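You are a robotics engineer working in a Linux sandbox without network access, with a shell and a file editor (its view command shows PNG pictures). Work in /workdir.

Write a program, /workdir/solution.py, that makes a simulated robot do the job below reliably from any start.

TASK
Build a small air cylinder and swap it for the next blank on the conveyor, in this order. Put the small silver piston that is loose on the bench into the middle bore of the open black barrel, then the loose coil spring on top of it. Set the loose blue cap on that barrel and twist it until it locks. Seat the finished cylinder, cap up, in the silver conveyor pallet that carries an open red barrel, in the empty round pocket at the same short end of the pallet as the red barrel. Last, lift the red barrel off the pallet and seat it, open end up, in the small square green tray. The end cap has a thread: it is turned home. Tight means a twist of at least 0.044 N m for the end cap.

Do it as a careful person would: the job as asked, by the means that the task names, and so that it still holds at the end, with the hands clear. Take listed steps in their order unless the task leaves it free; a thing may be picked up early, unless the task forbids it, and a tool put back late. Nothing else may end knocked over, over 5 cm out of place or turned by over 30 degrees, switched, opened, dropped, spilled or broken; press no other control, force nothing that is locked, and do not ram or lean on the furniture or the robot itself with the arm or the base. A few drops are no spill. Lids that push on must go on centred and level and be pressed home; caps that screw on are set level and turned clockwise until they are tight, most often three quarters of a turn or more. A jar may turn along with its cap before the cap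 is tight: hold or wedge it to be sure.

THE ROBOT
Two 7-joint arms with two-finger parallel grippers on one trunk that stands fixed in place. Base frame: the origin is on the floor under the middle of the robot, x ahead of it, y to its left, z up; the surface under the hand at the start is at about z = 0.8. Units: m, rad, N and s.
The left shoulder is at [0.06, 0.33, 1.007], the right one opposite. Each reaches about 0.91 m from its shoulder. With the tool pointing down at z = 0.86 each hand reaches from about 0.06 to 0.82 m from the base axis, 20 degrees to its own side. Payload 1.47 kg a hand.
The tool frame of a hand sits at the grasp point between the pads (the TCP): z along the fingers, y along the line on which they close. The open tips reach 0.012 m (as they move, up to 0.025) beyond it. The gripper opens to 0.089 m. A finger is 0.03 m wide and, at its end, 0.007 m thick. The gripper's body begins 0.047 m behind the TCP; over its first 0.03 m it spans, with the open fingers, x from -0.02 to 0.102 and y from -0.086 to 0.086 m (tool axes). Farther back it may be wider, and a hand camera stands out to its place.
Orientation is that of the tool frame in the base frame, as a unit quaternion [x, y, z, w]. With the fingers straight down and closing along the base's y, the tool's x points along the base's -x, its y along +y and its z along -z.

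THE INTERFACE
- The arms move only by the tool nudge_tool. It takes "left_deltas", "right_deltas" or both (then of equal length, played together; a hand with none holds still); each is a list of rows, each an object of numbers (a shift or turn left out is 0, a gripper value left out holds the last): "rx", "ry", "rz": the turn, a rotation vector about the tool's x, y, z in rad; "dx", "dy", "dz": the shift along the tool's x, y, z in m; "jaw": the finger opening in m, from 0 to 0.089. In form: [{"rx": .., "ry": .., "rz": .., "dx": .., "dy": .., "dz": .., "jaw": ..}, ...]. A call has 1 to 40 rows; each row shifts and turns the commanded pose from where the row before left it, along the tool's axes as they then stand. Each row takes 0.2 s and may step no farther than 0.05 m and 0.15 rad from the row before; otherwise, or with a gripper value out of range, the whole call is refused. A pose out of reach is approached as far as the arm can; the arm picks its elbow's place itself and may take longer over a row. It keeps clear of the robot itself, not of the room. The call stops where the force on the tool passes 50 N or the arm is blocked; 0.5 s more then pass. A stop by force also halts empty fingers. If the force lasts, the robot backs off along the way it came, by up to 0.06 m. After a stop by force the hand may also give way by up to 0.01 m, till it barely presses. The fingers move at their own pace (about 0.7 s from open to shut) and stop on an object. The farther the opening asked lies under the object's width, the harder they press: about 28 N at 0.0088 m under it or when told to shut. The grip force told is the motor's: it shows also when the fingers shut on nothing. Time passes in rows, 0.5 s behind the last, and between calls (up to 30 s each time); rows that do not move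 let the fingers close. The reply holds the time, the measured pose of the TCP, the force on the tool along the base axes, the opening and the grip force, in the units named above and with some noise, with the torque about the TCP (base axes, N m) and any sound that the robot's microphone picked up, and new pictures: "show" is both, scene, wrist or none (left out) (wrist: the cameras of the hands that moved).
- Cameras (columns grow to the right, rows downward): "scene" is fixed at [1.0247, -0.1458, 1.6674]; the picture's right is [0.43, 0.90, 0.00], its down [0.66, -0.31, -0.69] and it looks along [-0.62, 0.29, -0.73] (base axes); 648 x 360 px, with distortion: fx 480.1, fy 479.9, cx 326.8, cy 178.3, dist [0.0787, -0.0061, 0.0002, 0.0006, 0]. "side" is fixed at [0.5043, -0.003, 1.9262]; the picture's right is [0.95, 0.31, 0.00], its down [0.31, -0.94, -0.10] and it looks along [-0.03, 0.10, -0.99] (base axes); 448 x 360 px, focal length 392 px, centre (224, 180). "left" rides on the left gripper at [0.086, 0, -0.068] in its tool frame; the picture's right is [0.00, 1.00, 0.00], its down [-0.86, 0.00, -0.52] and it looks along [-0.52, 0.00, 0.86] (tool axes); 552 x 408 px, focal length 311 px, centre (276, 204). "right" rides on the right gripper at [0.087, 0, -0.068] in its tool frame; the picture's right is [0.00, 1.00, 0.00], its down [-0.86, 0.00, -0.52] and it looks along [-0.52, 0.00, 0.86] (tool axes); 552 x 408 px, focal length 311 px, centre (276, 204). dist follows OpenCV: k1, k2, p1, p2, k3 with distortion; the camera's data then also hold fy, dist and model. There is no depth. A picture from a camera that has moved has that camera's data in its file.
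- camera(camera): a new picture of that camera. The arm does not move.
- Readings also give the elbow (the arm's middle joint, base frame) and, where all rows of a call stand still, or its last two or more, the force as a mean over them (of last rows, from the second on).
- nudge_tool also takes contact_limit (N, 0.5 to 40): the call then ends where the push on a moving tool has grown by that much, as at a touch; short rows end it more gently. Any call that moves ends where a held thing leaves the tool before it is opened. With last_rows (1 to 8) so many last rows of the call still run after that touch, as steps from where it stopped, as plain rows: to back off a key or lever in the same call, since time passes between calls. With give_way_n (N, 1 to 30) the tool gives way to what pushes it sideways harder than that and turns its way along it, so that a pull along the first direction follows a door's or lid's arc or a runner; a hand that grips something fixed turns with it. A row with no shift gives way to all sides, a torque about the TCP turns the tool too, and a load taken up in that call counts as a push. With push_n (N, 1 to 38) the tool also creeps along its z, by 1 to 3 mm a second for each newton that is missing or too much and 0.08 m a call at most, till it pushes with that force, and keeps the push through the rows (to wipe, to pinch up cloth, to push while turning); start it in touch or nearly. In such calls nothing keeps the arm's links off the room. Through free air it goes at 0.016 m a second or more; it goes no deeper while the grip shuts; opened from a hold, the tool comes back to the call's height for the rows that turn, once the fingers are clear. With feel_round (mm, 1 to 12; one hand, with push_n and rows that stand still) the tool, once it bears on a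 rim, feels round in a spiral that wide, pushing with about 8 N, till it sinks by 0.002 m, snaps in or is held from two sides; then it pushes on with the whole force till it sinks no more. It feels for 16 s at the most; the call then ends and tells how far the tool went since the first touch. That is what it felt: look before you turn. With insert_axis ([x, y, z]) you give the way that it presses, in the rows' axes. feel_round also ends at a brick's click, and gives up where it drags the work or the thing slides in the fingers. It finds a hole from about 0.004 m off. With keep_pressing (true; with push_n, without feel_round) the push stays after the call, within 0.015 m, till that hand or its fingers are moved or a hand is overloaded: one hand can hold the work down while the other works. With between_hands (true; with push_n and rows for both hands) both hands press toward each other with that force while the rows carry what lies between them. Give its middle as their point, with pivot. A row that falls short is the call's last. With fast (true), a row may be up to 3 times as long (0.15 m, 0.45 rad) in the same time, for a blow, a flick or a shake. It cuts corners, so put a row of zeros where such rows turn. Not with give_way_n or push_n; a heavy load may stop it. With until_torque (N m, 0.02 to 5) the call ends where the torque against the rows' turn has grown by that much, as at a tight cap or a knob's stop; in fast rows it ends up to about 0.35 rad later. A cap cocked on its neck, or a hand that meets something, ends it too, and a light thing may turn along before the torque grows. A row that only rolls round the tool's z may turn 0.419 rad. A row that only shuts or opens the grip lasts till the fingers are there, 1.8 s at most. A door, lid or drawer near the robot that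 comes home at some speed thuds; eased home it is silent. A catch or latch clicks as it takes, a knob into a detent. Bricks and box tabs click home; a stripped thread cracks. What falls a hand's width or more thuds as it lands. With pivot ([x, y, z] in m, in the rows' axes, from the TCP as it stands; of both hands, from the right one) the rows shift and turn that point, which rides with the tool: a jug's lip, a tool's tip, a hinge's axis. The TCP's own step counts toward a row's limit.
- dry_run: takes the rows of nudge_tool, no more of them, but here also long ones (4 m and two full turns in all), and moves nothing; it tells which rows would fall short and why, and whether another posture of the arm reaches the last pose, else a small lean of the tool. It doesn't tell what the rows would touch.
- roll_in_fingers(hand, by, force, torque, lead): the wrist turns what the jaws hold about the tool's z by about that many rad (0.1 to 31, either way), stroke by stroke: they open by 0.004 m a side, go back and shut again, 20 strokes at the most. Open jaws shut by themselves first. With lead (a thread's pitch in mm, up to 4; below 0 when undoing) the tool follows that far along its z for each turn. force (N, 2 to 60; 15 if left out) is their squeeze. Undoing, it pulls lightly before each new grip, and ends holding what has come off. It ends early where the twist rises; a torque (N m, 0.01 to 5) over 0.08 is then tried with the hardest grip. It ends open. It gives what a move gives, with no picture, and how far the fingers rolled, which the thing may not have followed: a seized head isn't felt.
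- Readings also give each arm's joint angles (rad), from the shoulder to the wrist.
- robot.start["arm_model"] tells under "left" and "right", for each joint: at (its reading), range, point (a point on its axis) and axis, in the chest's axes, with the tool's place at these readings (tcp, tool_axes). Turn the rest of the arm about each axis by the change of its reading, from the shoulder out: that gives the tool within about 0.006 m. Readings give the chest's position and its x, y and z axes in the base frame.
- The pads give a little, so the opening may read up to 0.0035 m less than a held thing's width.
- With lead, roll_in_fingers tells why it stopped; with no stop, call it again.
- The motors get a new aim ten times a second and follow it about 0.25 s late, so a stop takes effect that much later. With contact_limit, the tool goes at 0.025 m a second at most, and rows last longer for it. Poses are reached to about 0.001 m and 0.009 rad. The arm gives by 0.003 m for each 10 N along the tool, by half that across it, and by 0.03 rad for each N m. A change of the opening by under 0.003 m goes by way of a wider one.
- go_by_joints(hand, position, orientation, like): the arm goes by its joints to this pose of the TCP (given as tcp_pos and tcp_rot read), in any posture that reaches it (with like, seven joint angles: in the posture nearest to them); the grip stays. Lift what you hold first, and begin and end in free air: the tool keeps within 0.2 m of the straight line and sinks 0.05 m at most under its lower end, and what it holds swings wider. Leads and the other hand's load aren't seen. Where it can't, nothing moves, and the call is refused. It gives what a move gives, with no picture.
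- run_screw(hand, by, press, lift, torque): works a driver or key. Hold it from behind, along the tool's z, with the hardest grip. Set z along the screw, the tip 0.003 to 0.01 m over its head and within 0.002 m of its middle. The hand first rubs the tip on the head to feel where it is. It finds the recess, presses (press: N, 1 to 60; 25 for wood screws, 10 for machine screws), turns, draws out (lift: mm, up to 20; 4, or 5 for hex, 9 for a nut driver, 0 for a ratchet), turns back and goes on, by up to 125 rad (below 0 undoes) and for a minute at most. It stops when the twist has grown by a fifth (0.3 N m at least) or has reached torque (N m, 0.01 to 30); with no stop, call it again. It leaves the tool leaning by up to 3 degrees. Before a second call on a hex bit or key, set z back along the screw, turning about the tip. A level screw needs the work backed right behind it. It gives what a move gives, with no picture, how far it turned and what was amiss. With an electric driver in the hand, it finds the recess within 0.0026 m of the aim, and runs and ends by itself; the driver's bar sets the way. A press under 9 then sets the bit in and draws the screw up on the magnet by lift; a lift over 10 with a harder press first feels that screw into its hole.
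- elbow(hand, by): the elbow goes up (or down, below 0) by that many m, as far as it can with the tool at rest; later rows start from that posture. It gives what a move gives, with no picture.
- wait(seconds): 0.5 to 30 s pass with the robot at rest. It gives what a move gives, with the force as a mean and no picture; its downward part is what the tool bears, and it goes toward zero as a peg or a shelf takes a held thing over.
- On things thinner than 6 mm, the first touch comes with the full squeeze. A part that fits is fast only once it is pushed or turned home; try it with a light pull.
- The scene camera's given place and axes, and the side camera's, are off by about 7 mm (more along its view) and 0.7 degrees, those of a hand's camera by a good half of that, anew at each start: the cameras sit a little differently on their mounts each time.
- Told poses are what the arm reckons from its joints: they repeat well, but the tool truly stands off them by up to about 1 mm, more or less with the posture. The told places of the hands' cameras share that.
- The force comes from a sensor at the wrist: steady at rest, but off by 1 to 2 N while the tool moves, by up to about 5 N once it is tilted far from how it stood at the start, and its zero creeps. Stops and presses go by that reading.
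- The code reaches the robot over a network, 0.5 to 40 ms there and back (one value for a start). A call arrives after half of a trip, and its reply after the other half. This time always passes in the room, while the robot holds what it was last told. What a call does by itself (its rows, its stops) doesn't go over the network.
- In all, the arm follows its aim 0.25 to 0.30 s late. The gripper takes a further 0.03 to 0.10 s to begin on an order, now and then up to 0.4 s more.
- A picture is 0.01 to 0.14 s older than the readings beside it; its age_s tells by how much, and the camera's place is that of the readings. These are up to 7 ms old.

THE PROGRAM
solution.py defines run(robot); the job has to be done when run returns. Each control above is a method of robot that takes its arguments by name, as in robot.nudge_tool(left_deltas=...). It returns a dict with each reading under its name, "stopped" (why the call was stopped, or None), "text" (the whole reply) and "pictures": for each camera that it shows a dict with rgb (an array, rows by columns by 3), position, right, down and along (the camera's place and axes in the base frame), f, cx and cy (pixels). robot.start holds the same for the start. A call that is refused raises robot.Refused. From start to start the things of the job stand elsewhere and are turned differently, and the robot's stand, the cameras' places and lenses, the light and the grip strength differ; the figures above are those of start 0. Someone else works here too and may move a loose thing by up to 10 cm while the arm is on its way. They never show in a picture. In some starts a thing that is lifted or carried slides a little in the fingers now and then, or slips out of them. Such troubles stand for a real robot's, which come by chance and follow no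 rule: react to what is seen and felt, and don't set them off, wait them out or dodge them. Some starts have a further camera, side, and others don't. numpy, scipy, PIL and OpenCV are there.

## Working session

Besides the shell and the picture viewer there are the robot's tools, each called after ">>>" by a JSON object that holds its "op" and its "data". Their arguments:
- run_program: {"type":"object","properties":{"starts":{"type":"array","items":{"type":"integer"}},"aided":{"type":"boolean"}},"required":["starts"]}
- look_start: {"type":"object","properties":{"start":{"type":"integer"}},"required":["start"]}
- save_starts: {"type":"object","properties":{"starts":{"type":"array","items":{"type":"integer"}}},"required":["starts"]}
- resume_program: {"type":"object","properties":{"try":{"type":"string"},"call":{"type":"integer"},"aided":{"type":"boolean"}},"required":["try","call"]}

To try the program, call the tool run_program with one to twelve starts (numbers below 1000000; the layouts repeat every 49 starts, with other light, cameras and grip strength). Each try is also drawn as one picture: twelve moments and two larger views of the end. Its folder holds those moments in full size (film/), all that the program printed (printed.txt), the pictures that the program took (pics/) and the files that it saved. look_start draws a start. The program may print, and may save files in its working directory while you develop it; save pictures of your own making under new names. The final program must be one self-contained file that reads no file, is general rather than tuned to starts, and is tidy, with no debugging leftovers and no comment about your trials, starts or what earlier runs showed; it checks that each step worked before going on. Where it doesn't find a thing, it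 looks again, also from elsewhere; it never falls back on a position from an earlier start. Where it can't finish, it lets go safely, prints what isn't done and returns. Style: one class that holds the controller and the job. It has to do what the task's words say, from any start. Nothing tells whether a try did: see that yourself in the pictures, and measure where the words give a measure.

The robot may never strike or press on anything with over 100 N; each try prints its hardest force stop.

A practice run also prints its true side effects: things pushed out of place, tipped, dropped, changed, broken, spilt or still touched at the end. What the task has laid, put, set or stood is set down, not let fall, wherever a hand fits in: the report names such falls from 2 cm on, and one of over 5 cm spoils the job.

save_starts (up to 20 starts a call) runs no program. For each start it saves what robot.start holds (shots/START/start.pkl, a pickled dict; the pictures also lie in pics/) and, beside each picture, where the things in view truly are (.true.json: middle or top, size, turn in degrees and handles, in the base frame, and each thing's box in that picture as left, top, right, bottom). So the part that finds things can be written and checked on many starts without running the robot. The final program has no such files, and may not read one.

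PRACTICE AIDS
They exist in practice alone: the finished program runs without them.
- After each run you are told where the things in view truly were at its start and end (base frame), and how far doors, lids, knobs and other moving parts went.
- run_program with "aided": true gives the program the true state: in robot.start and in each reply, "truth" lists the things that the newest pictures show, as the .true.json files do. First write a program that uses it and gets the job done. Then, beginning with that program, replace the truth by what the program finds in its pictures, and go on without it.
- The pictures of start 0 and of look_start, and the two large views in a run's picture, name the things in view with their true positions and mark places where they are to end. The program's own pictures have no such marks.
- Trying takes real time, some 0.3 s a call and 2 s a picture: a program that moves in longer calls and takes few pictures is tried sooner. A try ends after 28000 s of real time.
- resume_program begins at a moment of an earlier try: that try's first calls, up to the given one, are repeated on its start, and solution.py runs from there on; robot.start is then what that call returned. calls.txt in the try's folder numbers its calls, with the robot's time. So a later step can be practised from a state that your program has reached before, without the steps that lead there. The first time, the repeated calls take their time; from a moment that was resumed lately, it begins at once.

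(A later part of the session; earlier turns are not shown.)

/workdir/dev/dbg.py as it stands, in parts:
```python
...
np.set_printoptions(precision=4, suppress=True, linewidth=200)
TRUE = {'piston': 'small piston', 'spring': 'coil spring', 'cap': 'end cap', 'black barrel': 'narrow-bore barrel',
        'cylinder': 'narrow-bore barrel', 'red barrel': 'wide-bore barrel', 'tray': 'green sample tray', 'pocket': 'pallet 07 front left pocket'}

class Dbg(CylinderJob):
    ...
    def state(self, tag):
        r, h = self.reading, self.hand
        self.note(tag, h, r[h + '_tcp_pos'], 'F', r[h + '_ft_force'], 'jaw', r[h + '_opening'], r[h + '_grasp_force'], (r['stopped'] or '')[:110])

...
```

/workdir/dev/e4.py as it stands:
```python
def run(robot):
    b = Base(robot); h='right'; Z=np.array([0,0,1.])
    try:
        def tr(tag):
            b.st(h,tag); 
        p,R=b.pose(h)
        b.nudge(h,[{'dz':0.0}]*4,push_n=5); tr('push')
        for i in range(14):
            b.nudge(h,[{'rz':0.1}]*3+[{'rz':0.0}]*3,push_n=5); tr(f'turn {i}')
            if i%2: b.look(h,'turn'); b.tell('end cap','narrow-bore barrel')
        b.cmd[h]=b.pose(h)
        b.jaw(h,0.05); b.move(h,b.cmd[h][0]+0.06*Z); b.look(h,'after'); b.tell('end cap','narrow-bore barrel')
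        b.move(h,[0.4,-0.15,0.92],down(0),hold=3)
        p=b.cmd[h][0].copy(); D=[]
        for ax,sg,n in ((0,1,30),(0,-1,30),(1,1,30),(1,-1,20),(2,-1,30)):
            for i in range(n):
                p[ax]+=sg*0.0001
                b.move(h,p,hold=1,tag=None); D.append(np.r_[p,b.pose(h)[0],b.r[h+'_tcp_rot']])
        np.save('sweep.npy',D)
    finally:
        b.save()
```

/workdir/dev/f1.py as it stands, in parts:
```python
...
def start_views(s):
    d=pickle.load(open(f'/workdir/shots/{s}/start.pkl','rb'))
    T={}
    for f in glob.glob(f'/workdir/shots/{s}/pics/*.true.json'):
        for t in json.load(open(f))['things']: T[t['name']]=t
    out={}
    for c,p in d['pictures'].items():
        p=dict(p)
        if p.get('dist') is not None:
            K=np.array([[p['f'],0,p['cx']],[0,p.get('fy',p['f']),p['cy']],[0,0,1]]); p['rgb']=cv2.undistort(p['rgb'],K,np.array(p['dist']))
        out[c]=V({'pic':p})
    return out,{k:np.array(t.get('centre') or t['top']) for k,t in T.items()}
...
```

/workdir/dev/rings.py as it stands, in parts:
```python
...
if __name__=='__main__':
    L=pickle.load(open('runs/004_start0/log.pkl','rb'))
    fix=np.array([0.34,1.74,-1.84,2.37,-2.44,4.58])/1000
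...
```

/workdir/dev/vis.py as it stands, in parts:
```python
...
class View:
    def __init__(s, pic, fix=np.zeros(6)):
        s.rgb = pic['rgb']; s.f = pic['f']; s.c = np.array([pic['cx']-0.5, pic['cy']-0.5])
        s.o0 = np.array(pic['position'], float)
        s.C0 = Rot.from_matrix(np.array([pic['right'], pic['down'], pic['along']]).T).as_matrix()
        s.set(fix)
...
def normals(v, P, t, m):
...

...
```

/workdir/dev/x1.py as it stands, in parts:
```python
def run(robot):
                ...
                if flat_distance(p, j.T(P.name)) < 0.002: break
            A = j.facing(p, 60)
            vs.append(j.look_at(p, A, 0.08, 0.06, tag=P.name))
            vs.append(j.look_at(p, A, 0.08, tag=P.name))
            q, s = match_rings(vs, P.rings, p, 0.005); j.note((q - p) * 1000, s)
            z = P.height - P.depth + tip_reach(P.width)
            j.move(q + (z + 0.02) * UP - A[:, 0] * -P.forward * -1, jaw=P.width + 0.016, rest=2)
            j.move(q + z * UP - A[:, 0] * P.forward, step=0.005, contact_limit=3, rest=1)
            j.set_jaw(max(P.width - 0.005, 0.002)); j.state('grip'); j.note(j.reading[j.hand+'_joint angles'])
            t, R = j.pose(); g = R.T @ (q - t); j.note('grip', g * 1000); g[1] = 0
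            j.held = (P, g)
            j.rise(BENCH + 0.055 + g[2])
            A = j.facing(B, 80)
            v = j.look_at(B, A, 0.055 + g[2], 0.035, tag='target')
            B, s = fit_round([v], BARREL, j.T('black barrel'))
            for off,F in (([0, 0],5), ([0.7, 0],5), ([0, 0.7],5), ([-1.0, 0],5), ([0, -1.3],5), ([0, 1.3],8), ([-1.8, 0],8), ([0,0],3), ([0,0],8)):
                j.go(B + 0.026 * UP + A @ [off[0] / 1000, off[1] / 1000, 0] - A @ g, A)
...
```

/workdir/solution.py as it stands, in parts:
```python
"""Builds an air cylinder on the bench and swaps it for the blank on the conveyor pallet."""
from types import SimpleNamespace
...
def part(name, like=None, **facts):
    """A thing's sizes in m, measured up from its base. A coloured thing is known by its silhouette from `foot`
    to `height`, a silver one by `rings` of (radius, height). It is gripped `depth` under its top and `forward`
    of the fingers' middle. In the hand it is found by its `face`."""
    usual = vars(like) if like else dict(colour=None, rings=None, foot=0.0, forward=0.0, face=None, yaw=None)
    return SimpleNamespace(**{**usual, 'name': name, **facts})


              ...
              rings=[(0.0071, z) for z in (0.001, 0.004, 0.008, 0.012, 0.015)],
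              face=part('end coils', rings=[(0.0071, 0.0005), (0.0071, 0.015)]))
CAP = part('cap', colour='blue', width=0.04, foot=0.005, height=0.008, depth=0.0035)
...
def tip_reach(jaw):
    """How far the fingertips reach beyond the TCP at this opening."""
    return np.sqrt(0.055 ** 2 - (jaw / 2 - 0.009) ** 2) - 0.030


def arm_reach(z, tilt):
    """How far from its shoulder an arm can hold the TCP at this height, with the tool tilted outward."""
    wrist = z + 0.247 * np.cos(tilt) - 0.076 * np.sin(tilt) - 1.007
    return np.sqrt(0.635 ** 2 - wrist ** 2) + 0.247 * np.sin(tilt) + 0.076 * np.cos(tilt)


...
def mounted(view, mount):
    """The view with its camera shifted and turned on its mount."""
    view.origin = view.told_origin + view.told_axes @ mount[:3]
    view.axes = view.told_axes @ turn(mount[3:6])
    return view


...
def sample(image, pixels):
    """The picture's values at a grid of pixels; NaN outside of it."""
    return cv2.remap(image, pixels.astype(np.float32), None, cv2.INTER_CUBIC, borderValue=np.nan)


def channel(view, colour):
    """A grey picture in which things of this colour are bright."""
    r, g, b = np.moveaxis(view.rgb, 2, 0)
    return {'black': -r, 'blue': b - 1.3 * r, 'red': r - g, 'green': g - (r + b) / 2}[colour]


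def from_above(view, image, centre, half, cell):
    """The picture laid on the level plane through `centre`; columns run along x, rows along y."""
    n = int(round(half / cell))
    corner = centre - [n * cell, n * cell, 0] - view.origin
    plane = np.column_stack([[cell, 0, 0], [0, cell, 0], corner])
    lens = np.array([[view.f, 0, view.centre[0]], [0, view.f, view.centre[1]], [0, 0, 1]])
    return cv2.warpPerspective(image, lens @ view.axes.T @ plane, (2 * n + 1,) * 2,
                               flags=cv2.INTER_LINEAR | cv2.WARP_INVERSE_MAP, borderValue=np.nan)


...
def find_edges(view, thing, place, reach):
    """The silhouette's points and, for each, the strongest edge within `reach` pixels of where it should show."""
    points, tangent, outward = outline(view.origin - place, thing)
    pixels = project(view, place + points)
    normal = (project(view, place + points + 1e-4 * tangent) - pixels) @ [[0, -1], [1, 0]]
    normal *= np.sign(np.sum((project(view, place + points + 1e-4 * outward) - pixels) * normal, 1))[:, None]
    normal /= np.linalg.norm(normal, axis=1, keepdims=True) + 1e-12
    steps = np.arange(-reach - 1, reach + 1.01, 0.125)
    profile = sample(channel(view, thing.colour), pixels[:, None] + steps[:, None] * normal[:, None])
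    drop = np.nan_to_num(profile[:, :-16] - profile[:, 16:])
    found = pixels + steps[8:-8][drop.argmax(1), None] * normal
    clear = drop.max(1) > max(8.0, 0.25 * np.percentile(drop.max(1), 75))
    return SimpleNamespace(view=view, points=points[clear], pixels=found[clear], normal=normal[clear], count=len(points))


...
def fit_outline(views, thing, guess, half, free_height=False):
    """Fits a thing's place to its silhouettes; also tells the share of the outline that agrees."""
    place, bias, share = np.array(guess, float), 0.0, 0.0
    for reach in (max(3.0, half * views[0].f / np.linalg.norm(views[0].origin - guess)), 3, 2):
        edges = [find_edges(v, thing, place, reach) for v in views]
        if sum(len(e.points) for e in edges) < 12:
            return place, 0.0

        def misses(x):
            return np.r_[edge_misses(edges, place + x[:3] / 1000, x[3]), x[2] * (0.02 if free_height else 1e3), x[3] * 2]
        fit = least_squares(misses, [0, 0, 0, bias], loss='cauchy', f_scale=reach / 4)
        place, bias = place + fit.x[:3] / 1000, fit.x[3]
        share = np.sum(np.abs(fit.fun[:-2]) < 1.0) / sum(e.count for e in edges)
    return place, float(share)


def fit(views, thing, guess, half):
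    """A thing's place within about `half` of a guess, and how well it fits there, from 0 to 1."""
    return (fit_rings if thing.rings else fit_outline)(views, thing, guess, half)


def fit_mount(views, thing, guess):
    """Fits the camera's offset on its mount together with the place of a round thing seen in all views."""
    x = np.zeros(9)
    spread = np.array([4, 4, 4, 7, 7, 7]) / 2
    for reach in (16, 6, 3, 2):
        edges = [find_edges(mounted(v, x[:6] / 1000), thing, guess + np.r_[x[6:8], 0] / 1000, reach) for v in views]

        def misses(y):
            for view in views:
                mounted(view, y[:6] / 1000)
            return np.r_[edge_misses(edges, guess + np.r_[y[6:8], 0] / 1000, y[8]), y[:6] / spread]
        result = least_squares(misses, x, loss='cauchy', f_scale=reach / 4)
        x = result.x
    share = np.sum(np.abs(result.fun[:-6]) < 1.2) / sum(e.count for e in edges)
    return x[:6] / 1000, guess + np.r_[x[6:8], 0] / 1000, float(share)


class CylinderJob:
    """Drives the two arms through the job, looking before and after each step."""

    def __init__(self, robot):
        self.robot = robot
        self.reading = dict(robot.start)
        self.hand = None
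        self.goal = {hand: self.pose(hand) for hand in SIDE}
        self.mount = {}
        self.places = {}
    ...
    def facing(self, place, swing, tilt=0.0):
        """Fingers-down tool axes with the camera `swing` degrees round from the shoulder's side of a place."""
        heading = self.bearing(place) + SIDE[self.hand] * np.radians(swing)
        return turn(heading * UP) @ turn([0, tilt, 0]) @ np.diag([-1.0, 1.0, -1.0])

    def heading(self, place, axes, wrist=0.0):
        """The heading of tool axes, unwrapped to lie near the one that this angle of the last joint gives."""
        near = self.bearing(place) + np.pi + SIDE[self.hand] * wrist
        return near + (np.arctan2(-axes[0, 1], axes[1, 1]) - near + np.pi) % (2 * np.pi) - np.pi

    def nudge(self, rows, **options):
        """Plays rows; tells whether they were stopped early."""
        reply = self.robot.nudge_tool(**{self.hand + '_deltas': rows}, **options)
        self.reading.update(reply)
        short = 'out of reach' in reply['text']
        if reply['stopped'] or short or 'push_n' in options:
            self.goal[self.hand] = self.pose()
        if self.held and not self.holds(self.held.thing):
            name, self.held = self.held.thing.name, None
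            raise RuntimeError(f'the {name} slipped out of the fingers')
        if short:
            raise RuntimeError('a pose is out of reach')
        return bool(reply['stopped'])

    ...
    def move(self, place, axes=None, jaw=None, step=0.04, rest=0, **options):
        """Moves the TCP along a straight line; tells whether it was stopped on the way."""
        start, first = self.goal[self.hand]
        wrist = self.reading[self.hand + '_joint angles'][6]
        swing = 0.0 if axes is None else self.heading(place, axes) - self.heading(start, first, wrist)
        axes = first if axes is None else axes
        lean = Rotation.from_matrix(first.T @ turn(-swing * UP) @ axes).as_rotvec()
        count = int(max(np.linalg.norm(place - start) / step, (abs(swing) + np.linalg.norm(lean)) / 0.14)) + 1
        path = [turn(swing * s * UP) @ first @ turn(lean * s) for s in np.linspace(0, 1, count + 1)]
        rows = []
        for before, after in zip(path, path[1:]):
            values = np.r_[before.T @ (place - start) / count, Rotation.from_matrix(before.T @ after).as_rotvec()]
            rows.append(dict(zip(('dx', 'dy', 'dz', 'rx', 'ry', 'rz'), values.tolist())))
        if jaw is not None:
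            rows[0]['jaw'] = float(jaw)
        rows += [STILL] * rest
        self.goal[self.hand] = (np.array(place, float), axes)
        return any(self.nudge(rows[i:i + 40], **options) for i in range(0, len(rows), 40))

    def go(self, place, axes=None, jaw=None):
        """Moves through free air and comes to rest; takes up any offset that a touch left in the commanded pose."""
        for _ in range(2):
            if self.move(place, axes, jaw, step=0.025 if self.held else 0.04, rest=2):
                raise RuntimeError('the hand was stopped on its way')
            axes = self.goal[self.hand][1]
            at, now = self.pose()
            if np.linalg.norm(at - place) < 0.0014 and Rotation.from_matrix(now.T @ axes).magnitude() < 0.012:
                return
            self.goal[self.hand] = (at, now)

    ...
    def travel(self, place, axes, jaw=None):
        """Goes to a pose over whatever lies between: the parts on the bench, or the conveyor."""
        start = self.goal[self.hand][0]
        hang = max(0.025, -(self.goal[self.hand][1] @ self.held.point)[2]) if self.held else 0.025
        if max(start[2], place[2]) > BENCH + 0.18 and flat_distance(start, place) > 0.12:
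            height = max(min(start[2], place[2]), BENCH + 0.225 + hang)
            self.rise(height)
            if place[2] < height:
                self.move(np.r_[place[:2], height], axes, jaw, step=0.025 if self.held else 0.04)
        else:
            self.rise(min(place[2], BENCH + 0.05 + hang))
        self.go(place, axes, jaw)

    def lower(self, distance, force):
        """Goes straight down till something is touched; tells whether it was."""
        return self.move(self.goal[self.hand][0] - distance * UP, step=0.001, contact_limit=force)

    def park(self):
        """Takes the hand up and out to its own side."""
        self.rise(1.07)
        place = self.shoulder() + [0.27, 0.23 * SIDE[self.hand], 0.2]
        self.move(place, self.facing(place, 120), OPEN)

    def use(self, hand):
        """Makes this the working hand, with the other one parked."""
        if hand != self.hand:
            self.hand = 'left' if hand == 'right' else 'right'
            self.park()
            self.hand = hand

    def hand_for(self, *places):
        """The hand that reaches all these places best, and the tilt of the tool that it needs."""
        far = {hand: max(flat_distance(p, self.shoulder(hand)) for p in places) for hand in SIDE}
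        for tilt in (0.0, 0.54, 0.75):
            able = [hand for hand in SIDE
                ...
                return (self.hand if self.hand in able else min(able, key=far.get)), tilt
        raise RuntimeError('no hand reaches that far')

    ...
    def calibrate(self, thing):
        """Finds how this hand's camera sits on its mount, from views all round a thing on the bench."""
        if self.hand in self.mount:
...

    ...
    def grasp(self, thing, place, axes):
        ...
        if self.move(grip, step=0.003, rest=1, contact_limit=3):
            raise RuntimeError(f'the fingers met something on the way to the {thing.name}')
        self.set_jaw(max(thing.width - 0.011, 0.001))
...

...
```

```bash
cd /workdir; cp dev/main.py dev/main_v1.py; cat > dev/main.py <<'EOF'
"""Builds an air cylinder on the bench and swaps it for the blank on the conveyor pallet."""
from itertools import chain
from types import SimpleNamespace

import cv2
import numpy as np
from scipy.optimize import least_squares
from scipy.spatial.transform import Rotation

UP = np.array([0.0, 0.0, 1.0])
LEVEL = np.array([1.0, 1.0, 0.0])
BENCH = 0.8
AHEAD = np.array([0.45, 0.0, BENCH])
SIDE = {'left': 1, 'right': -1}
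STILL = {'dx': 0.0}
OPEN = 0.089
TIPS_TOGETHER = 0.022
CAMERA = np.array([0.087, 0.0, -0.068])
ATTEMPTS = 10


def part(name, **facts):
    """A thing's sizes in m, measured up from its base. A coloured thing is known by its silhouette from `foot`
    to `height`, a silver one by `rings` of (radius, height). It may stand at `levels` over the bench. It is
    gripped `depth` under its top and `forward` of the fingers' middle. In the hand it is found by its `face`,
    and in the barrel by the bright ring that it `shows`."""
    usual = dict(colour=None, rings=None, square=False, foot=0.0, levels=(0.0,), forward=0.0, face=None)
    return SimpleNamespace(**{**usual, 'name': name, **facts})


PISTON = part('piston', width=0.008, height=0.022, depth=0.007, forward=0.007, shows=(0.0025, 0.0245),
              rings=[(0.0079, 0.001), (0.0079, 0.004), (0.004, 0.022), (0.0015, 0.0225)],
              face=part('rod end', rings=[(0.0015, 0.0225)]))
SPRING = part('spring', width=0.0153, height=0.016, depth=0.006, shows=(0.0071, 0.023),
              rings=[(0.0071, z) for z in (0.001, 0.004, 0.008, 0.012, 0.015)],
              face=part('end coils', rings=[(0.0071, 0.0005), (0.0071, 0.015)]))
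BARREL = part('black barrel', colour='black', width=0.04, height=0.025)
CAP = part('cap', colour='blue', width=0.04, foot=0.005, height=0.008, depth=0.0035)
CYLINDER = part('cylinder', colour='blue', width=0.04, foot=0.026, height=0.029, depth=0.015)
BLANK = part('red barrel', colour='red', width=0.04, height=0.025, depth=0.011, levels=(0.0, 0.08, 0.16, 0.24))
TRAY = part('tray', colour='green', width=0.06, height=0.01, square=True)
POCKET = part('pocket', rings=[(0.021, 0.007)], height=0.007)
SILVER = (PISTON, SPRING)


# Geometry

def turn(vector):
    return Rotation.from_rotvec(vector).as_matrix()


def angle_between(a, b):
    return Rotation.from_matrix(a.T @ b).magnitude()


def flat_distance(a, b):
    return float(np.hypot(a[0] - b[0], a[1] - b[1]))


def shoulder(hand):
    return np.array([0.06, 0.33 * SIDE[hand], 1.007])


def tip_reach(jaw):
    """How far the fingertips reach beyond the TCP at this opening."""
    return np.sqrt(0.055 ** 2 - (jaw / 2 - 0.009) ** 2) - 0.030


def arm_reach(z, tilt):
    """How far from its shoulder an arm can hold the TCP at this height, with the tool tilted outward."""
    wrist = z + 0.247 * np.cos(tilt) - 0.076 * np.sin(tilt) - 1.007
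    return np.sqrt(0.635 ** 2 - wrist ** 2) + 0.247 * np.sin(tilt) + 0.076 * np.cos(tilt)


# Pictures

def as_view(picture, mount):
    rgb = picture['rgb'].astype(np.float32)
    axes = np.column_stack([picture['right'], picture['down'], picture['along']])
    view = SimpleNamespace(rgb=rgb, shade=cv2.GaussianBlur(np.log(rgb.mean(2) + 20), (0, 0), 0.6),
                           f=picture['f'], centre=np.array([picture['cx'], picture['cy']]) - 0.5,
                           told_origin=np.array(picture['position'], float),
                           told_axes=Rotation.from_matrix(axes).as_matrix())
    return mounted(view, mount)


def mounted(view, mount):
    """The view with its camera shifted and turned on its mount."""
    view.origin = view.told_origin + view.told_axes @ mount[:3]
    view.axes = view.told_axes @ turn(mount[3:6])
    return view


def project(view, points):
    local = (points - view.origin) @ view.axes
    return view.centre + view.f * local[..., :2] / local[..., 2:]


def sample(image, pixels):
    """The picture's values at a grid of pixels; NaN outside of it."""
    return cv2.remap(image, pixels.astype(np.float32), None, cv2.INTER_CUBIC, borderValue=np.nan)


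def from_above(view, image, centre, half, cell):
    """The picture laid on the level plane through `centre`; columns run along x, rows along y."""
    n = int(round(half / cell))
    plane = np.column_stack([[cell, 0, 0], [0, cell, 0], centre - [n * cell, n * cell, 0] - view.origin])
    lens = np.array([[view.f, 0, view.centre[0]], [0, view.f, view.centre[1]], [0, 0, 1]])
    return cv2.warpPerspective(image, lens @ view.axes.T @ plane, (2 * n + 1,) * 2,
                               flags=cv2.INTER_LINEAR | cv2.WARP_INVERSE_MAP, borderValue=np.nan)


def channel(view, colour):
    """A grey picture in which things of this colour are bright."""
    r, g, b = np.moveaxis(view.rgb, 2, 0)
    return {'black': -r, 'blue': b - 1.3 * r, 'red': r - g, 'green': g - (r + b) / 2}[colour]


def tinted(view, colour):
    """1 where the picture has this colour, 0 elsewhere."""
    r, g, b = np.moveaxis(cv2.GaussianBlur(view.rgb, (0, 0), 1.0) + 6, 2, 0)
    return {'black': np.maximum(g, b) < 0.33 * np.percentile(g, 85), 'blue': (b > 1.7 * r) & (b > 1.3 * g),
            'red': r > 1.5 * np.maximum(g, b), 'green': g > 1.15 * np.maximum(r, b)}[colour].astype(np.float32)


def detail(view):
    """Near 1 where the picture has fine detail; near 0 on plain faces and along straight seams."""
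    corners = np.abs(cv2.cornerMinEigenVal(view.shade, 5))
    return corners / (corners + 0.022 ** 2 + 6 * np.percentile(corners, 15))


def slopes(flat):
    return np.nan_to_num(cv2.Sobel(flat, -1, 1, 0) + 1j * cv2.Sobel(flat, -1, 0, 1)) / 8


def ring_mean(flat, inner, outer, cell, unseen=0.0):
    """For each cell, the mean over a ring round it."""
    n = int(outer / cell) + 1
    radius = np.hypot(*np.mgrid[-n:n + 1, -n:n + 1]) * cell
    kernel = ((radius >= inner) & (radius <= outer)).astype(np.float32)
    return cv2.filter2D(np.nan_to_num(flat, nan=unseen), -1, kernel / kernel.sum())


def peaks(score, centre, cell, count=1, apart=0.02):
    """The best cells of a score laid round `centre`, as (place, score)."""
    score, found = np.array(score, np.float32), []
    for _ in range(count):
        row, column = np.unravel_index(score.argmax(), score.shape)
        found.append((centre + np.array([column - len(score) // 2, row - len(score) // 2, 0]) * cell, score.max()))
        cv2.circle(score, (int(column), int(row)), int(apart / cell), -1, -1)
    return found


def ring_scores(view, rings, centre, half, cell):
    """For each place round `centre`, how well the picture's edges follow these (radius, height) rings."""
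    pixel = np.linalg.norm(view.origin - centre) / view.f
    scores = []
    for radius, height in rings:
        n = int(np.ceil((radius + 2 * pixel) / cell))
        slope = slopes(from_above(view, view.shade, centre + height * UP, (round(half / cell) + n) * cell, cell))
        edge = slope ** 2 / (np.abs(slope) ** 2 + (0.03 * cell / pixel) ** 2)
        y, x = np.mgrid[-n:n + 1, -n:n + 1] * cell
        weight = np.exp(-0.5 * ((np.hypot(x, y) - radius) / (0.6 * pixel)) ** 2)
        kernel = weight / weight.sum() * np.exp(2j * np.arctan2(y, x))
        score = cv2.filter2D(edge.real, -1, kernel.real) + cv2.filter2D(edge.imag, -1, kernel.imag)
        scores.append(score[n:-n, n:-n])
    return np.mean(scores, 0)


def patch_scores(view, thing, centre, half, cell):
    """For each place round `centre`, how much it looks like a lone patch of the thing's colour and size."""
    radius, n = thing.width / 2, int(1.1 * thing.width / cell) + 1
    flat = from_above(view, tinted(view, thing.colour), centre + (thing.foot + thing.height) / 2 * UP,
                      (round(half / cell) + n) * cell, cell)
    score = ring_mean(flat, 0.35 * radius, radius, cell) - ring_mean(flat, 1.3 * radius, 2.2 * radius, cell, 0.3)
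    return score[n:-n, n:-n]


def outline(view, thing, place):
    """Points on an upright thing's silhouette, from its base, with tangents and outward normals."""
    radius, eye = thing.width / 2, view.origin - place
    angle, along = np.linspace(0, 2 * np.pi, 72, endpoint=False), np.zeros(72)
    if thing.square:
        slope = slopes(from_above(view, channel(view, thing.colour), place, 0.8 * thing.width, 0.001))
        yaw = np.angle(np.sum(slope ** 4 / (np.abs(slope) ** 2 + 1))) / 4
        angle, along = yaw + np.repeat(np.arange(4), 18) * np.pi / 2, np.tile(np.linspace(-0.85, 0.85, 18), 4) * radius
    outward = np.column_stack([np.cos(angle), np.sin(angle), 0 * angle])
    tangent = np.cross(UP, outward)
    heights = np.where(outward @ eye > radius, thing.foot, thing.height)
    points = radius * outward + along[:, None] * tangent + heights[:, None] * UP
    distance = np.hypot(*eye[:2])
    if distance > 1.2 * radius and thing.height - thing.foot > 0.02:
        angle = np.arctan2(eye[1], eye[0]) + np.repeat([-1, 1], 6) * np.arccos(radius / distance)
        sides = np.column_stack([np.cos(angle), np.sin(angle), 0 * angle])
        heights = np.tile(np.linspace(thing.foot, thing.height, 8)[1:-1], 2)
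        points = np.vstack([points, radius * sides + heights[:, None] * UP])
        outward, tangent = np.vstack([outward, sides]), np.vstack([tangent, np.tile(UP, (12, 1))])
    return points, tangent, outward


def find_edges(view, thing, place, reach):
    """The silhouette's points and, for each, the strongest edge within `reach` pixels of where it should show."""
    points, tangent, outward = outline(view, thing, place)
    pixels = project(view, place + points)
    normal = (project(view, place + points + 1e-4 * tangent) - pixels) @ [[0, -1], [1, 0]]
    normal *= np.sign(np.sum((project(view, place + points + 1e-4 * outward) - pixels) * normal, 1))[:, None]
    normal /= np.linalg.norm(normal, axis=1, keepdims=True) + 1e-12
    steps = np.arange(-reach - 1, reach + 1.01, 0.125)
    profile = sample(channel(view, thing.colour), pixels[:, None] + steps[:, None] * normal[:, None])
    drop = np.nan_to_num(profile[:, :-16] - profile[:, 16:])
    found = pixels + steps[8:-8][drop.argmax(1), None] * normal
    clear = drop.max(1) > max(8.0, 0.25 * np.percentile(drop.max(1), 75))
    return SimpleNamespace(view=view, points=points[clear], pixels=found[clear], normal=normal[clear], count=len(clear))


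def edge_misses(edges, place, bias):
    return np.concatenate([np.sum((e.pixels - project(e.view, place + e.points)) * e.normal, 1) - bias for e in edges])


def fit_outline(views, thing, guess, half, free_height=False):
    """Fits a thing's place to its silhouettes; also tells the share of the outline that agrees."""
    place, bias, share = np.array(guess, float), 0.0, 0.0
    if half > 0.005:
        place = peaks(sum(patch_scores(v, thing, place, half, 0.001) for v in views), place, 0.001)[0][0]
    for reach in (max(3.0, min(half, 0.005) * views[0].f / np.linalg.norm(views[0].origin - place)), 3, 2):
        edges = [find_edges(v, thing, place, reach) for v in views]
        if sum(len(e.points) for e in edges) < 12:
            return place, 0.0

        def misses(x):
            return np.r_[edge_misses(edges, place + x[:3] / 1000, x[3]), x[2:] * [0.02 if free_height else 1e3, 2]]
        result = least_squares(misses, [0, 0, 0, bias], loss='cauchy', f_scale=reach / 4)
        place, bias = place + result.x[:3] / 1000, result.x[3]
        share = np.sum(np.abs(result.fun[:-2]) < 1.0) / sum(e.count for e in edges)
    return (place if free_height else np.r_[place[:2], guess[2]]), float(share)


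def fit(views, thing, guess, half, free_height=False):
    """A thing's place within about `half` of a guess, and how well it fits there, from 0 to 1."""
    if not thing.rings:
        return fit_outline(views, thing, guess, half, free_height)
    cell = max(0.0001, np.linalg.norm(views[0].origin - guess) / views[0].f / 4)
    return peaks(np.mean([ring_scores(v, thing.rings, guess, half, cell) for v in views], 0), guess, cell)[0]


def fit_mount(views, thing, guess):
    """Fits the camera's offset on its mount together with the place of a round thing seen in all views."""
    places, x = [fit_outline([v], thing, guess, 0.02, True)[0] for v in views], np.zeros(9)
    for reach in (4, 3, 2):
        edges = [find_edges(view, thing, place, reach) for view, place in zip(views, places)]

        def misses(y):
            for view in views:
                mounted(view, y[:6] / 1000)
            return np.r_[edge_misses(edges, guess + np.r_[y[6:8], 0] / 1000, y[8]), y[:6] / [2, 2, 2, 3.5, 3.5, 3.5]]
        result = least_squares(misses, x, loss='cauchy', f_scale=reach ** 2 / 8)
        x = result.x
        places = [guess + np.r_[x[6:8], 0] / 1000] * len(views)
    return x[:6] / 1000, places[0], float(np.sum(np.abs(result.fun[:-6]) < 1.2) / sum(e.count for e in edges))


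def spot(view, thing):
    """The places where a view from high up seems to show the thing, as (place, score)."""
    found, cell, half = [], 0.0015, 0.45
    for level in thing.levels:
        centre = (view.origin + 0.3 * view.axes[:, 2]) * LEVEL + (BENCH + level) * UP
        busy = from_above(view, detail(view), centre + 0.008 * UP, half, cell)
        calm = 1 - ring_mean(busy, 0.85 * max(thing.width, 0.03), 0.85 * thing.width + 0.04, cell, 0.3)
        if thing.colour:
            score = patch_scores(view, thing, centre, half, cell) * calm
        else:
            score = ring_mean(busy, 0, 0.008, cell) * ((1 - ring_mean(busy, 0.015, 0.022, cell, 0.3)) * calm) ** 2
        for place, likeness in peaks(score, centre, cell, 3 if thing.colour else 6, max(thing.width, 0.02)):
            if likeness > 0.2:
                fits = [fit([view], kind, place, 0.005, len(thing.levels) > 1)
                        for kind in (SILVER if thing.rings else [thing])]
                place, match = max(fits, key=lambda item: item[1])
                found.append((place, likeness * match))
    return [(place, score) for place, score in found if score > (0.3 if thing.colour else 0.07)]


def clutter(view, place, width, axes):
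    """How much stands where the fingers would come down on a thing of this width."""
    cell, n = 0.002, 40
    busy, dark = (np.nan_to_num(from_above(view, image, place + 0.02 * UP, n * cell, cell))
                  for image in (detail(view), tinted(view, 'black')))
    flat = ring_mean(np.maximum(busy, cv2.morphologyEx(dark, cv2.MORPH_OPEN, np.ones((6, 6)))), 0, 0.01, cell)
    across = axes[:, 1] * (width / 2 + 0.016)
    fingers = np.array([[side * across + x * np.cross(axes[:, 1], UP) for x in (-0.01, 0, 0.01)] for side in (-1, 1)])
    return float(sample(flat, n + fingers[..., :2] / cell).mean())


def glint(view, place, radius, height):
    """The usual brightness along a level ring, which may be a little wider or narrower than told."""
    angle = np.linspace(0, 2 * np.pi, 40, endpoint=False)
    ring = np.column_stack([np.cos(angle), np.sin(angle), 0 * angle])
    points = place + height * UP + ring * (radius + np.array([-0.0008, 0, 0.0008]))[:, None, None]
    return float(np.median(sample(view.shade, project(view, points)).max(0)))


class CylinderJob:
    """Drives the two arms through the job, looking before and after each step."""

    def __init__(self, robot):
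        self.robot = robot
        self.reading = dict(robot.start)
        self.hand, self.tilt, self.held = None, 0.0, None
        self.goal = {hand: self.pose(hand) for hand in SIDE}
        self.mount = {}
        self.view = None
        self.overviews = [as_view(robot.start['pictures'][hand], np.zeros(6)) for hand in SIDE]
        self.places, self.vacant = {}, []
        self.attempt = 0

    # Moving

    def pose(self, hand=None):
        hand = hand or self.hand
        return (np.array(self.reading[hand + '_tcp_pos'], float),
                Rotation.from_quat(self.reading[hand + '_tcp_rot']).as_matrix())

    def bearing(self, place):
        x, y, _ = place - shoulder(self.hand)
        return np.arctan2(y, x)

    def facing(self, place, swing, tilt=0.0):
        """Fingers-down tool axes with the camera `swing` degrees round from the shoulder's side of a place."""
        heading = self.bearing(place) + SIDE[self.hand] * np.radians(swing)
        return turn(heading * UP) @ turn([0, tilt, 0]) @ np.diag([-1.0, 1.0, -1.0])

    def stance(self, place, swing=0):
        """The tool axes for work at a place; a tilted tool points away from the shoulder."""
        return self.facing(place, (180 if self.tilt else 70) + swing, self.tilt)

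    def heading(self, place, axes, wrist=0.0):
        """The heading of tool axes, unwrapped to lie near the one that this angle of the last joint gives."""
        near = self.bearing(place) + np.pi + SIDE[self.hand] * wrist
        return near + (np.arctan2(-axes[0, 1], axes[1, 1]) - near + np.pi) % (2 * np.pi) - np.pi

    def in_reach(self, place, axes):
        """The nearest place at the same height where the arm can hold these axes."""
        out = (place - shoulder(self.hand)) * LEVEL
        distance = np.linalg.norm(out)
        return place + out * (np.clip(distance, 0.2, arm_reach(place[2], np.arcsin(axes[2, 0]))) / distance - 1)

    def nudge(self, rows, **options):
        """Plays rows; tells whether they were stopped early."""
        reply = self.robot.nudge_tool(**{self.hand + '_deltas': rows}, **options)
        self.reading.update(reply)
        short = 'out of reach' in reply['text']
        if reply['stopped'] or short or 'push_n' in options:
            self.goal[self.hand] = self.pose()
        if self.held and not self.holds(self.held.thing):
            name, self.held = self.held.thing.name, None
            raise RuntimeError(f'the {name} slipped out of the fingers')
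        if short:
            raise RuntimeError('a pose is out of reach')
        return bool(reply['stopped'])

    def move(self, place, axes=None, jaw=None, step=None, rest=0, **options):
        """Moves the TCP along a straight line; tells whether it was stopped on the way."""
        start, first = self.goal[self.hand]
        wrist = self.reading[self.hand + '_joint angles'][6]
        swing = 0.0 if axes is None else self.heading(place, axes) - self.heading(start, first, wrist)
        axes = first if axes is None else axes
        lean = Rotation.from_matrix(first.T @ turn(-swing * UP) @ axes).as_rotvec()
        step = step or (0.025 if self.held else 0.04)
        count = int(max(np.linalg.norm(place - start) / step, (abs(swing) + np.linalg.norm(lean)) / 0.14)) + 1
        path = [turn(swing * s * UP) @ first @ turn(lean * s) for s in np.linspace(0, 1, count + 1)]
        rows = []
        for before, after in zip(path, path[1:]):
            values = np.r_[before.T @ (place - start) / count, Rotation.from_matrix(before.T @ after).as_rotvec()]
            rows.append(dict(zip(('dx', 'dy', 'dz', 'rx', 'ry', 'rz'), values.tolist())))
        if jaw is not None:
            rows[0]['jaw'] = float(jaw)
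        rows += [STILL] * rest
        self.goal[self.hand] = (np.array(place, float), axes)
        return any(self.nudge(rows[i:i + 40], **options) for i in range(0, len(rows), 40))

    def sweep(self, place, axes=None, jaw=None, **options):
        """Moves through what should be free air."""
        if self.move(place, axes, jaw, **options):
            raise RuntimeError('the hand was stopped on its way')

    def go(self, place, axes=None, jaw=None):
        """Moves through free air and comes to rest; takes up any offset that a touch left in the commanded pose."""
        for _ in range(2):
            self.sweep(place, axes, jaw, rest=2)
            (at, now), axes = self.pose(), self.goal[self.hand][1]
            if np.linalg.norm(at - place) < 0.0014 and angle_between(now, axes) < 0.012:
                return
            self.goal[self.hand] = (at, now)

    def lift(self, distance):
        self.sweep(self.goal[self.hand][0] + distance * UP, step=0.012)

    def lower(self, distance, force, step=0.001):
        """Goes straight down till something is touched; tells whether it was."""
        return self.move(self.goal[self.hand][0] - distance * UP, step=step, contact_limit=force)

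    def hang(self):
        """How far the fingertips, or what they hold, hang under the TCP."""
        return max(0.025, -(self.goal[self.hand][1] @ self.held.point)[2] if self.held else 0.0)

    def travel(self, place, axes, jaw=None):
        """Goes to a pose over whatever lies between: the parts on the bench, or the conveyor."""
        start, first = self.goal[self.hand]
        clear = BENCH + self.hang() + (0.22 if max(start[2], place[2]) > BENCH + 0.18 else 0.05)
        if start[2] < clear - 0.002:
            self.sweep(self.in_reach(np.r_[start[:2], clear], first))
        if place[2] < clear - 0.002:
            self.sweep(self.in_reach(np.r_[place[:2], clear], axes), axes, jaw)
        self.go(place, axes, jaw)

    def set_jaw(self, jaw):
        self.nudge([{'jaw': float(jaw)}] + [STILL] * 3)

    def park(self):
        """Takes the hand up and out to its own side."""
        place = shoulder(self.hand) + [0.27, 0.23 * SIDE[self.hand], 0.2]
        self.travel(place, self.facing(place, 120), OPEN)

    def use(self, hand):
        """Makes this the working hand, with the other one parked."""
        if hand != self.hand:
            self.hand = 'left' if hand == 'right' else 'right'
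            self.park()
            self.hand = hand

    def use_hand_for(self, *things, tilts=(0.0,)):
        """Takes the hand that reaches all these things, with the least tilt of the tool that lets it."""
        places = [self.find(thing) for thing in things]
        for tilt in tilts:
            spare = {hand: min(arm_reach(p[2] + 0.1, tilt) - flat_distance(p, shoulder(hand)) for p in places)
                     for hand in SIDE}
            hand = self.hand if spare[self.hand] > 0.08 else max(SIDE, key=spare.get)
            if spare[hand] > 0.03:
                self.use(hand)
                self.tilt = tilt
                return
        raise RuntimeError('no hand reaches that far')

    # Looking

    def look(self):
        picture = self.robot.camera(camera=self.hand)['pictures'][self.hand]
        self.view = as_view(picture, self.mount.get(self.hand, np.zeros(6)))
        return self.view

    def look_at(self, place, axes, height, slant=None, aside=0.0):
        """Takes a picture with the TCP `height` over a place, or shifted so that the line of sight has this slant."""
        station = place + height * UP + aside * axes[:, 1]
        if slant is not None:
            ahead, camera = np.cross(axes[:, 1], UP), axes @ CAMERA
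            slant = max(slant - np.arcsin(axes[2, 0]), -0.15)
            station -= ahead * (ahead @ camera + (height + camera[2]) * np.tan(slant))
        self.travel(self.in_reach(station, axes), axes, None if self.held else OPEN)
        return self.look()

    def overview(self, place, swing=60):
        """Takes and keeps a picture of a place's surroundings from a safe height."""
        if not self.held and (not self.hand or flat_distance(place, shoulder(self.hand)) > 0.72):
            self.use(min(SIDE, key=lambda hand: flat_distance(place, shoulder(hand))))
        height = min(0.27, BENCH + 0.38 - place[2])
        self.overviews = self.overviews[-4:] + [self.look_at(place, self.facing(place, swing), height, slant=0.4)]
        return self.view

    def leads(self, views, thing):
        """The places worth a closer look for a thing, best first."""
        taken = self.vacant + [place for name, place in self.places.items() if name != POCKET.name]
        leads = []
        for place, _ in sorted(chain(*(spot(view, thing) for view in views)), key=lambda item: -item[1]):
            if (all(flat_distance(place, other) > 0.015 for other in taken + leads)
                    and min(flat_distance(place, shoulder(hand)) for hand in SIDE) < 0.85):
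                leads.append(place)
        return leads[:3]

    def search(self, thing):
        """Finds where two views from high up agree on a thing: by the pictures at hand, then by a look all round."""
        middle = self.places.get(BARREL.name, AHEAD)
        grid = [np.array([x, y, BENCH + np.median(thing.levels)]) for x in (0.33, 0.58) for y in (-0.35, -0.05, 0.25, 0.55)]
        grid.sort(key=lambda place: flat_distance(place, middle))
        for views in chain([self.overviews], ([self.overview(place, swing)] for swing in (60, 150) for place in grid)):
            for lead in self.leads(views, thing):
                for place in self.leads([self.overview(lead)], thing):
                    if flat_distance(place, lead) < (0.04 if len(thing.levels) > 1 else 0.018):
                        return place
        self.vacant = []
        raise RuntimeError(f'the {thing.name} is nowhere to be seen')

    def search_pocket(self):
        """Finds the empty pocket next to the red barrel: those at the pallet's other end are twice as far off."""
        blank = self.locate(BLANK)
        for swing in (0, 30, 90 if not self.tilt else -30):
            view = self.look_at(blank, self.stance(blank, swing), 0.16, slant=0.44)
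            for place, score in peaks(ring_scores(view, POCKET.rings, blank, 0.09, 0.0004), blank, 0.0004, 4):
                if score > 0.4 and 0.045 < flat_distance(place, blank) < 0.09:
                    return place
        raise RuntimeError('there is no empty pocket beside the red barrel')

    def find(self, thing):
        """Roughly where a thing's base is."""
        if thing.name not in self.places:
            self.places[thing.name] = self.search_pocket() if thing is POCKET else self.search(thing)
        return self.places[thing.name]

    def miss(self, thing):
        """Gives up a thing's place and looks round it afresh; returns the trouble to raise."""
        self.vacant.append(self.places.pop(thing.name))
        self.overview(self.vacant[-1])
        return RuntimeError(f'the {thing.name} is not where it was seen')

    def calibrate(self, thing):
        """Finds how this hand's camera sits on its mount, from views all round a thing on the bench."""
        if self.hand in self.mount:
            return
        place = self.find(thing)
        poses = [(50, 0.175, None, -0.04), (50, 0.09, None, 0.0), (110, 0.10, 0.25, 0.0),
                 (170, 0.09, None, 0.0), (170, 0.175, 0.25, 0.04)]
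        views = [self.look_at(place, self.facing(place, swing), *pose) for swing, *pose in poses]
        mount, place, share = fit_mount(views, thing, place)
        if share < 0.72:
            raise self.miss(thing)
        self.mount[self.hand], self.places[thing.name] = mount, place

    def locate(self, thing, swing=0):
        """Takes a close look at a thing and returns just where its base is."""
        place = self.find(thing)
        axes, height = self.stance(place, swing), 0.055 + self.hang() + (0.02 if thing is TRAY else 0.0)
        raised = bool(thing.colour and place[2] > BENCH + 0.002)
        views = [self.look_at(place, self.stance(place, 80), height)] if thing in SILVER else []
        if raised or thing in SILVER:
            views.append(self.look_at(place, axes, height))
        views.append(self.look_at(place, axes, height, slant=0.25))
        fits = [(*fit(views, kind, place, 0.012, raised), kind) for kind in (SILVER if thing in SILVER else [thing])]
        found, score, kind = max(fits, key=lambda item: item[1])
        if score < (0.3 if thing in SILVER else 0.55):
            raise self.miss(thing)
        del self.places[thing.name]
        self.places[kind.name] = found
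        if kind is not thing:
            raise RuntimeError(f'that is the {kind.name}, not the {thing.name}')
        return found

    def roomiest(self, place, width, swings):
        """Of these swings, the first that keeps the fingers clear of whatever the last picture shows near a place."""
        costs = [clutter(self.view, place, width, self.stance(place, swing)) for swing in swings]
        return next(swing for swing, cost in zip(swings, costs) if cost < min(costs) + 0.03)

    # Handling

    def holds(self, thing):
        opening, force = self.reading[self.hand + '_opening'], self.reading[self.hand + '_grasp_force']
        return -0.004 < opening - thing.width < 0.002 and force > 4

    def held_base(self):
        at, axes = self.pose()
        return at + axes @ self.held.point

    def seen_shift(self):
        """How far the last picture shows the held thing from where it is taken to be, along the tool's axes."""
        base, score = fit([self.view], self.held.thing.face or self.held.thing, self.held_base(), 0.004)
        return self.pose()[1].T @ (base - self.held_base()), score

    def touch_top(self, place, height, axes):
        """Feels with the fingertips for a thing's top; tells how far it is above the height expected."""
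        top = place + (height + tip_reach(TIPS_TOGETHER)) * UP
        self.travel(top + 0.008 * UP, axes, TIPS_TOGETHER)
        return self.pose()[0][2] - top[2] if self.lower(0.012, 2) else -np.inf

    def pick(self, thing):
        """Grips a thing and lifts it."""
        place = self.locate(thing)
        swings = np.roll((0, -30, 30) if self.tilt else (0, 30, 60, 90, 120, 150), -self.attempt)
        axes = self.stance(place, self.roomiest(place, thing.width, swings))
        if thing is CAP:
            rise = self.touch_top(place, CAP.height, axes)
            self.lift(0.005)
            if abs(rise) > 0.003:
                raise self.miss(CAP)
            place = place + rise * UP
        tips = np.array([thing.forward - 0.012 * axes[2, 0], 0, tip_reach(thing.width)])
        grip = place + (thing.height - thing.depth) * UP - axes @ tips
        (self.go if thing is CAP else self.travel)(grip + (thing.depth + 0.008) * UP, axes, thing.width + 0.01)
        if self.move(grip, step=0.003, rest=1, contact_limit=3):
            raise RuntimeError(f'the fingers met something on the way to the {thing.name}')
        self.set_jaw(max(thing.width - 0.011, 0.001))
        if not self.holds(thing):
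            self.open_and_leave(thing.width + 0.01)
            raise self.miss(thing)
        at, now = self.pose()
        self.held = SimpleNamespace(thing=thing, point=now.T @ (place - at) * [1, 0, 1], origin=place, axes=axes,
                                    bias=np.zeros(3))
        self.vacant.append(self.places.pop(thing.name))
        if thing is SPRING:
            self.look()
            self.held.bias = self.seen_shift()[0] * [1, 0, 0]
        self.lift(0.03)

    def open_and_leave(self, jaw):
        self.set_jaw(jaw)
        self.lift(0.035)

    def release(self):
        thing, self.held = self.held.thing, None
        self.open_and_leave(thing.width + 0.008)

    def put_back(self):
        """Sets the held thing down where it was taken from."""
        held = self.held
        self.travel(held.origin + 0.02 * UP - held.axes @ held.point, held.axes)
        self.lower(0.025, 3)
        self.places[held.thing.name] = np.r_[self.held_base()[:2], held.origin[2]]
        self.release()

    def centre(self, place, axes):
        """Brings the held thing's base over a place. The arm's places come in steps of about a millimetre, so
        the last of the miss is taken out by leaning the tool."""
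        for _ in range(6):
            base, (goal, goal_axes) = self.held_base(), self.goal[self.hand]
            miss = (place - base) * LEVEL
            if np.linalg.norm(miss) < 0.00025:
                return
            leaned = turn(np.cross(miss, UP) / (goal - base)[2]) @ goal_axes
            if angle_between(leaned, axes) < 0.025:
                self.sweep(goal, leaned, rest=2)
            else:
                self.sweep(goal + miss + (goal_axes - axes) @ self.held.point * LEVEL, axes, rest=2)

    def insert(self, target, rim, seat, trials, force):
        """Lowers the held thing past a target's `rim` till it bears near the `seat` height, and lets go. Tries
        each (swing, shift along the tool's x) in turn. Returns the target's place."""
        for swing, shift in trials:
            place = self.locate(target, swing)
            axes = self.stance(place, swing)
            moved, score = self.seen_shift()
            self.held.point += moved - self.held.bias
            aim = place + shift * np.cross(UP, axes[:, 1])
            self.travel(aim + (rim + 0.012) * UP - axes @ self.held.point, axes)
            if self.lower(0.009, force, step=0.003):
                break
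            self.centre(aim, axes)
            touched = self.lower(self.held_base()[2] - place[2] - seat + 0.0045, force)
            height = self.held_base()[2] - place[2]
            if touched and height < (rim + seat) / 2:
                self.release()
                return place
            self.lift(max(rim + 0.01 - height, 0.0))
            if not touched:
                raise self.miss(target)
        name = self.held.thing.name
        self.put_back()
        raise RuntimeError(f'the {name} did not go into the {target.name}')

    def take_for(self, thing, target, mark, tilts=(0.0,)):
        """Picks a thing up, unless it is held already, with a hand that also reaches its target."""
        if not self.held:
            self.use_hand_for(target, thing, tilts=tilts)
            self.calibrate(mark)
            self.pick(thing)

    # The job

    def in_bore(self, thing):
        """Tells whether the piston or the spring shows bright inside the barrel's black sleeve."""
        barrel = self.locate(BARREL)
        return glint(self.view, barrel, *thing.shows) - glint(self.view, barrel, 0.0105, 0.023) > 0.5

    def load(self, thing):
        """Puts the piston or the spring into the barrel's bore, as far as the fingers can follow it."""
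        self.take_for(thing, BARREL, BARREL)
        shifts = (0, 0, -0.0005, 0.0005, -0.001, 0.001)
        self.insert(BARREL, 0.023, BARREL.height - thing.height + thing.depth, [(0, s) for s in shifts], 3.5)
        if not self.in_bore(thing):
            raise RuntimeError(f'the {thing.name} does not show in the bore')

    def set_cap(self):
        """Tries the cap on the barrel at one heading after another, till its three lugs drop into the notches."""
        self.take_for(CAP, BARREL, BARREL)
        barrel, rise = self.locate(BARREL), self.held.origin[2] - BENCH
        trials = [(self.roomiest(barrel, CAP.width, (swing + start, swing + start + 120)), shift)
                  for start, shift in ((0, 0), (12, 0), (6, -0.0006), (18, 0.0006)) for swing in range(0, 120, 24)]
        self.places[CYLINDER.name] = self.insert(BARREL, BARREL.height + rise, 0.0218 + rise, trials, 2.5)
        del self.places[BARREL.name]

    def twist(self, rows, push):
        """Presses on the cap and turns it clockwise; tells how far it went, if its resistance stopped it."""
        before = self.pose()[1]
        stopped = self.nudge([STILL] * 6 + [{'rz': 0.035}] * rows, push_n=push, until_torque=0.09)
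        return angle_between(before, self.pose()[1]) if stopped else np.inf

    def tighten(self):
        """Turns the cap home with the fingertips on its top, whose push also holds the barrel on the bench."""
        self.use_hand_for(CYLINDER)
        self.calibrate(CYLINDER)
        place = self.locate(CYLINDER)
        rise = self.touch_top(place, CYLINDER.height, self.facing(place, 135 + 35 * SIDE[self.hand]))
        if rise < -0.003:
            raise self.miss(CYLINDER)
        push = min(20 + 6 * self.attempt, 35)
        first, second = self.twist(34, push), self.twist(12, push)
        rise = self.pose()[0][2] - tip_reach(TIPS_TOGETHER) - BENCH - CYLINDER.height
        self.places[CYLINDER.name] = np.r_[self.pose()[0][:2], BENCH]
        self.lift(0.03)
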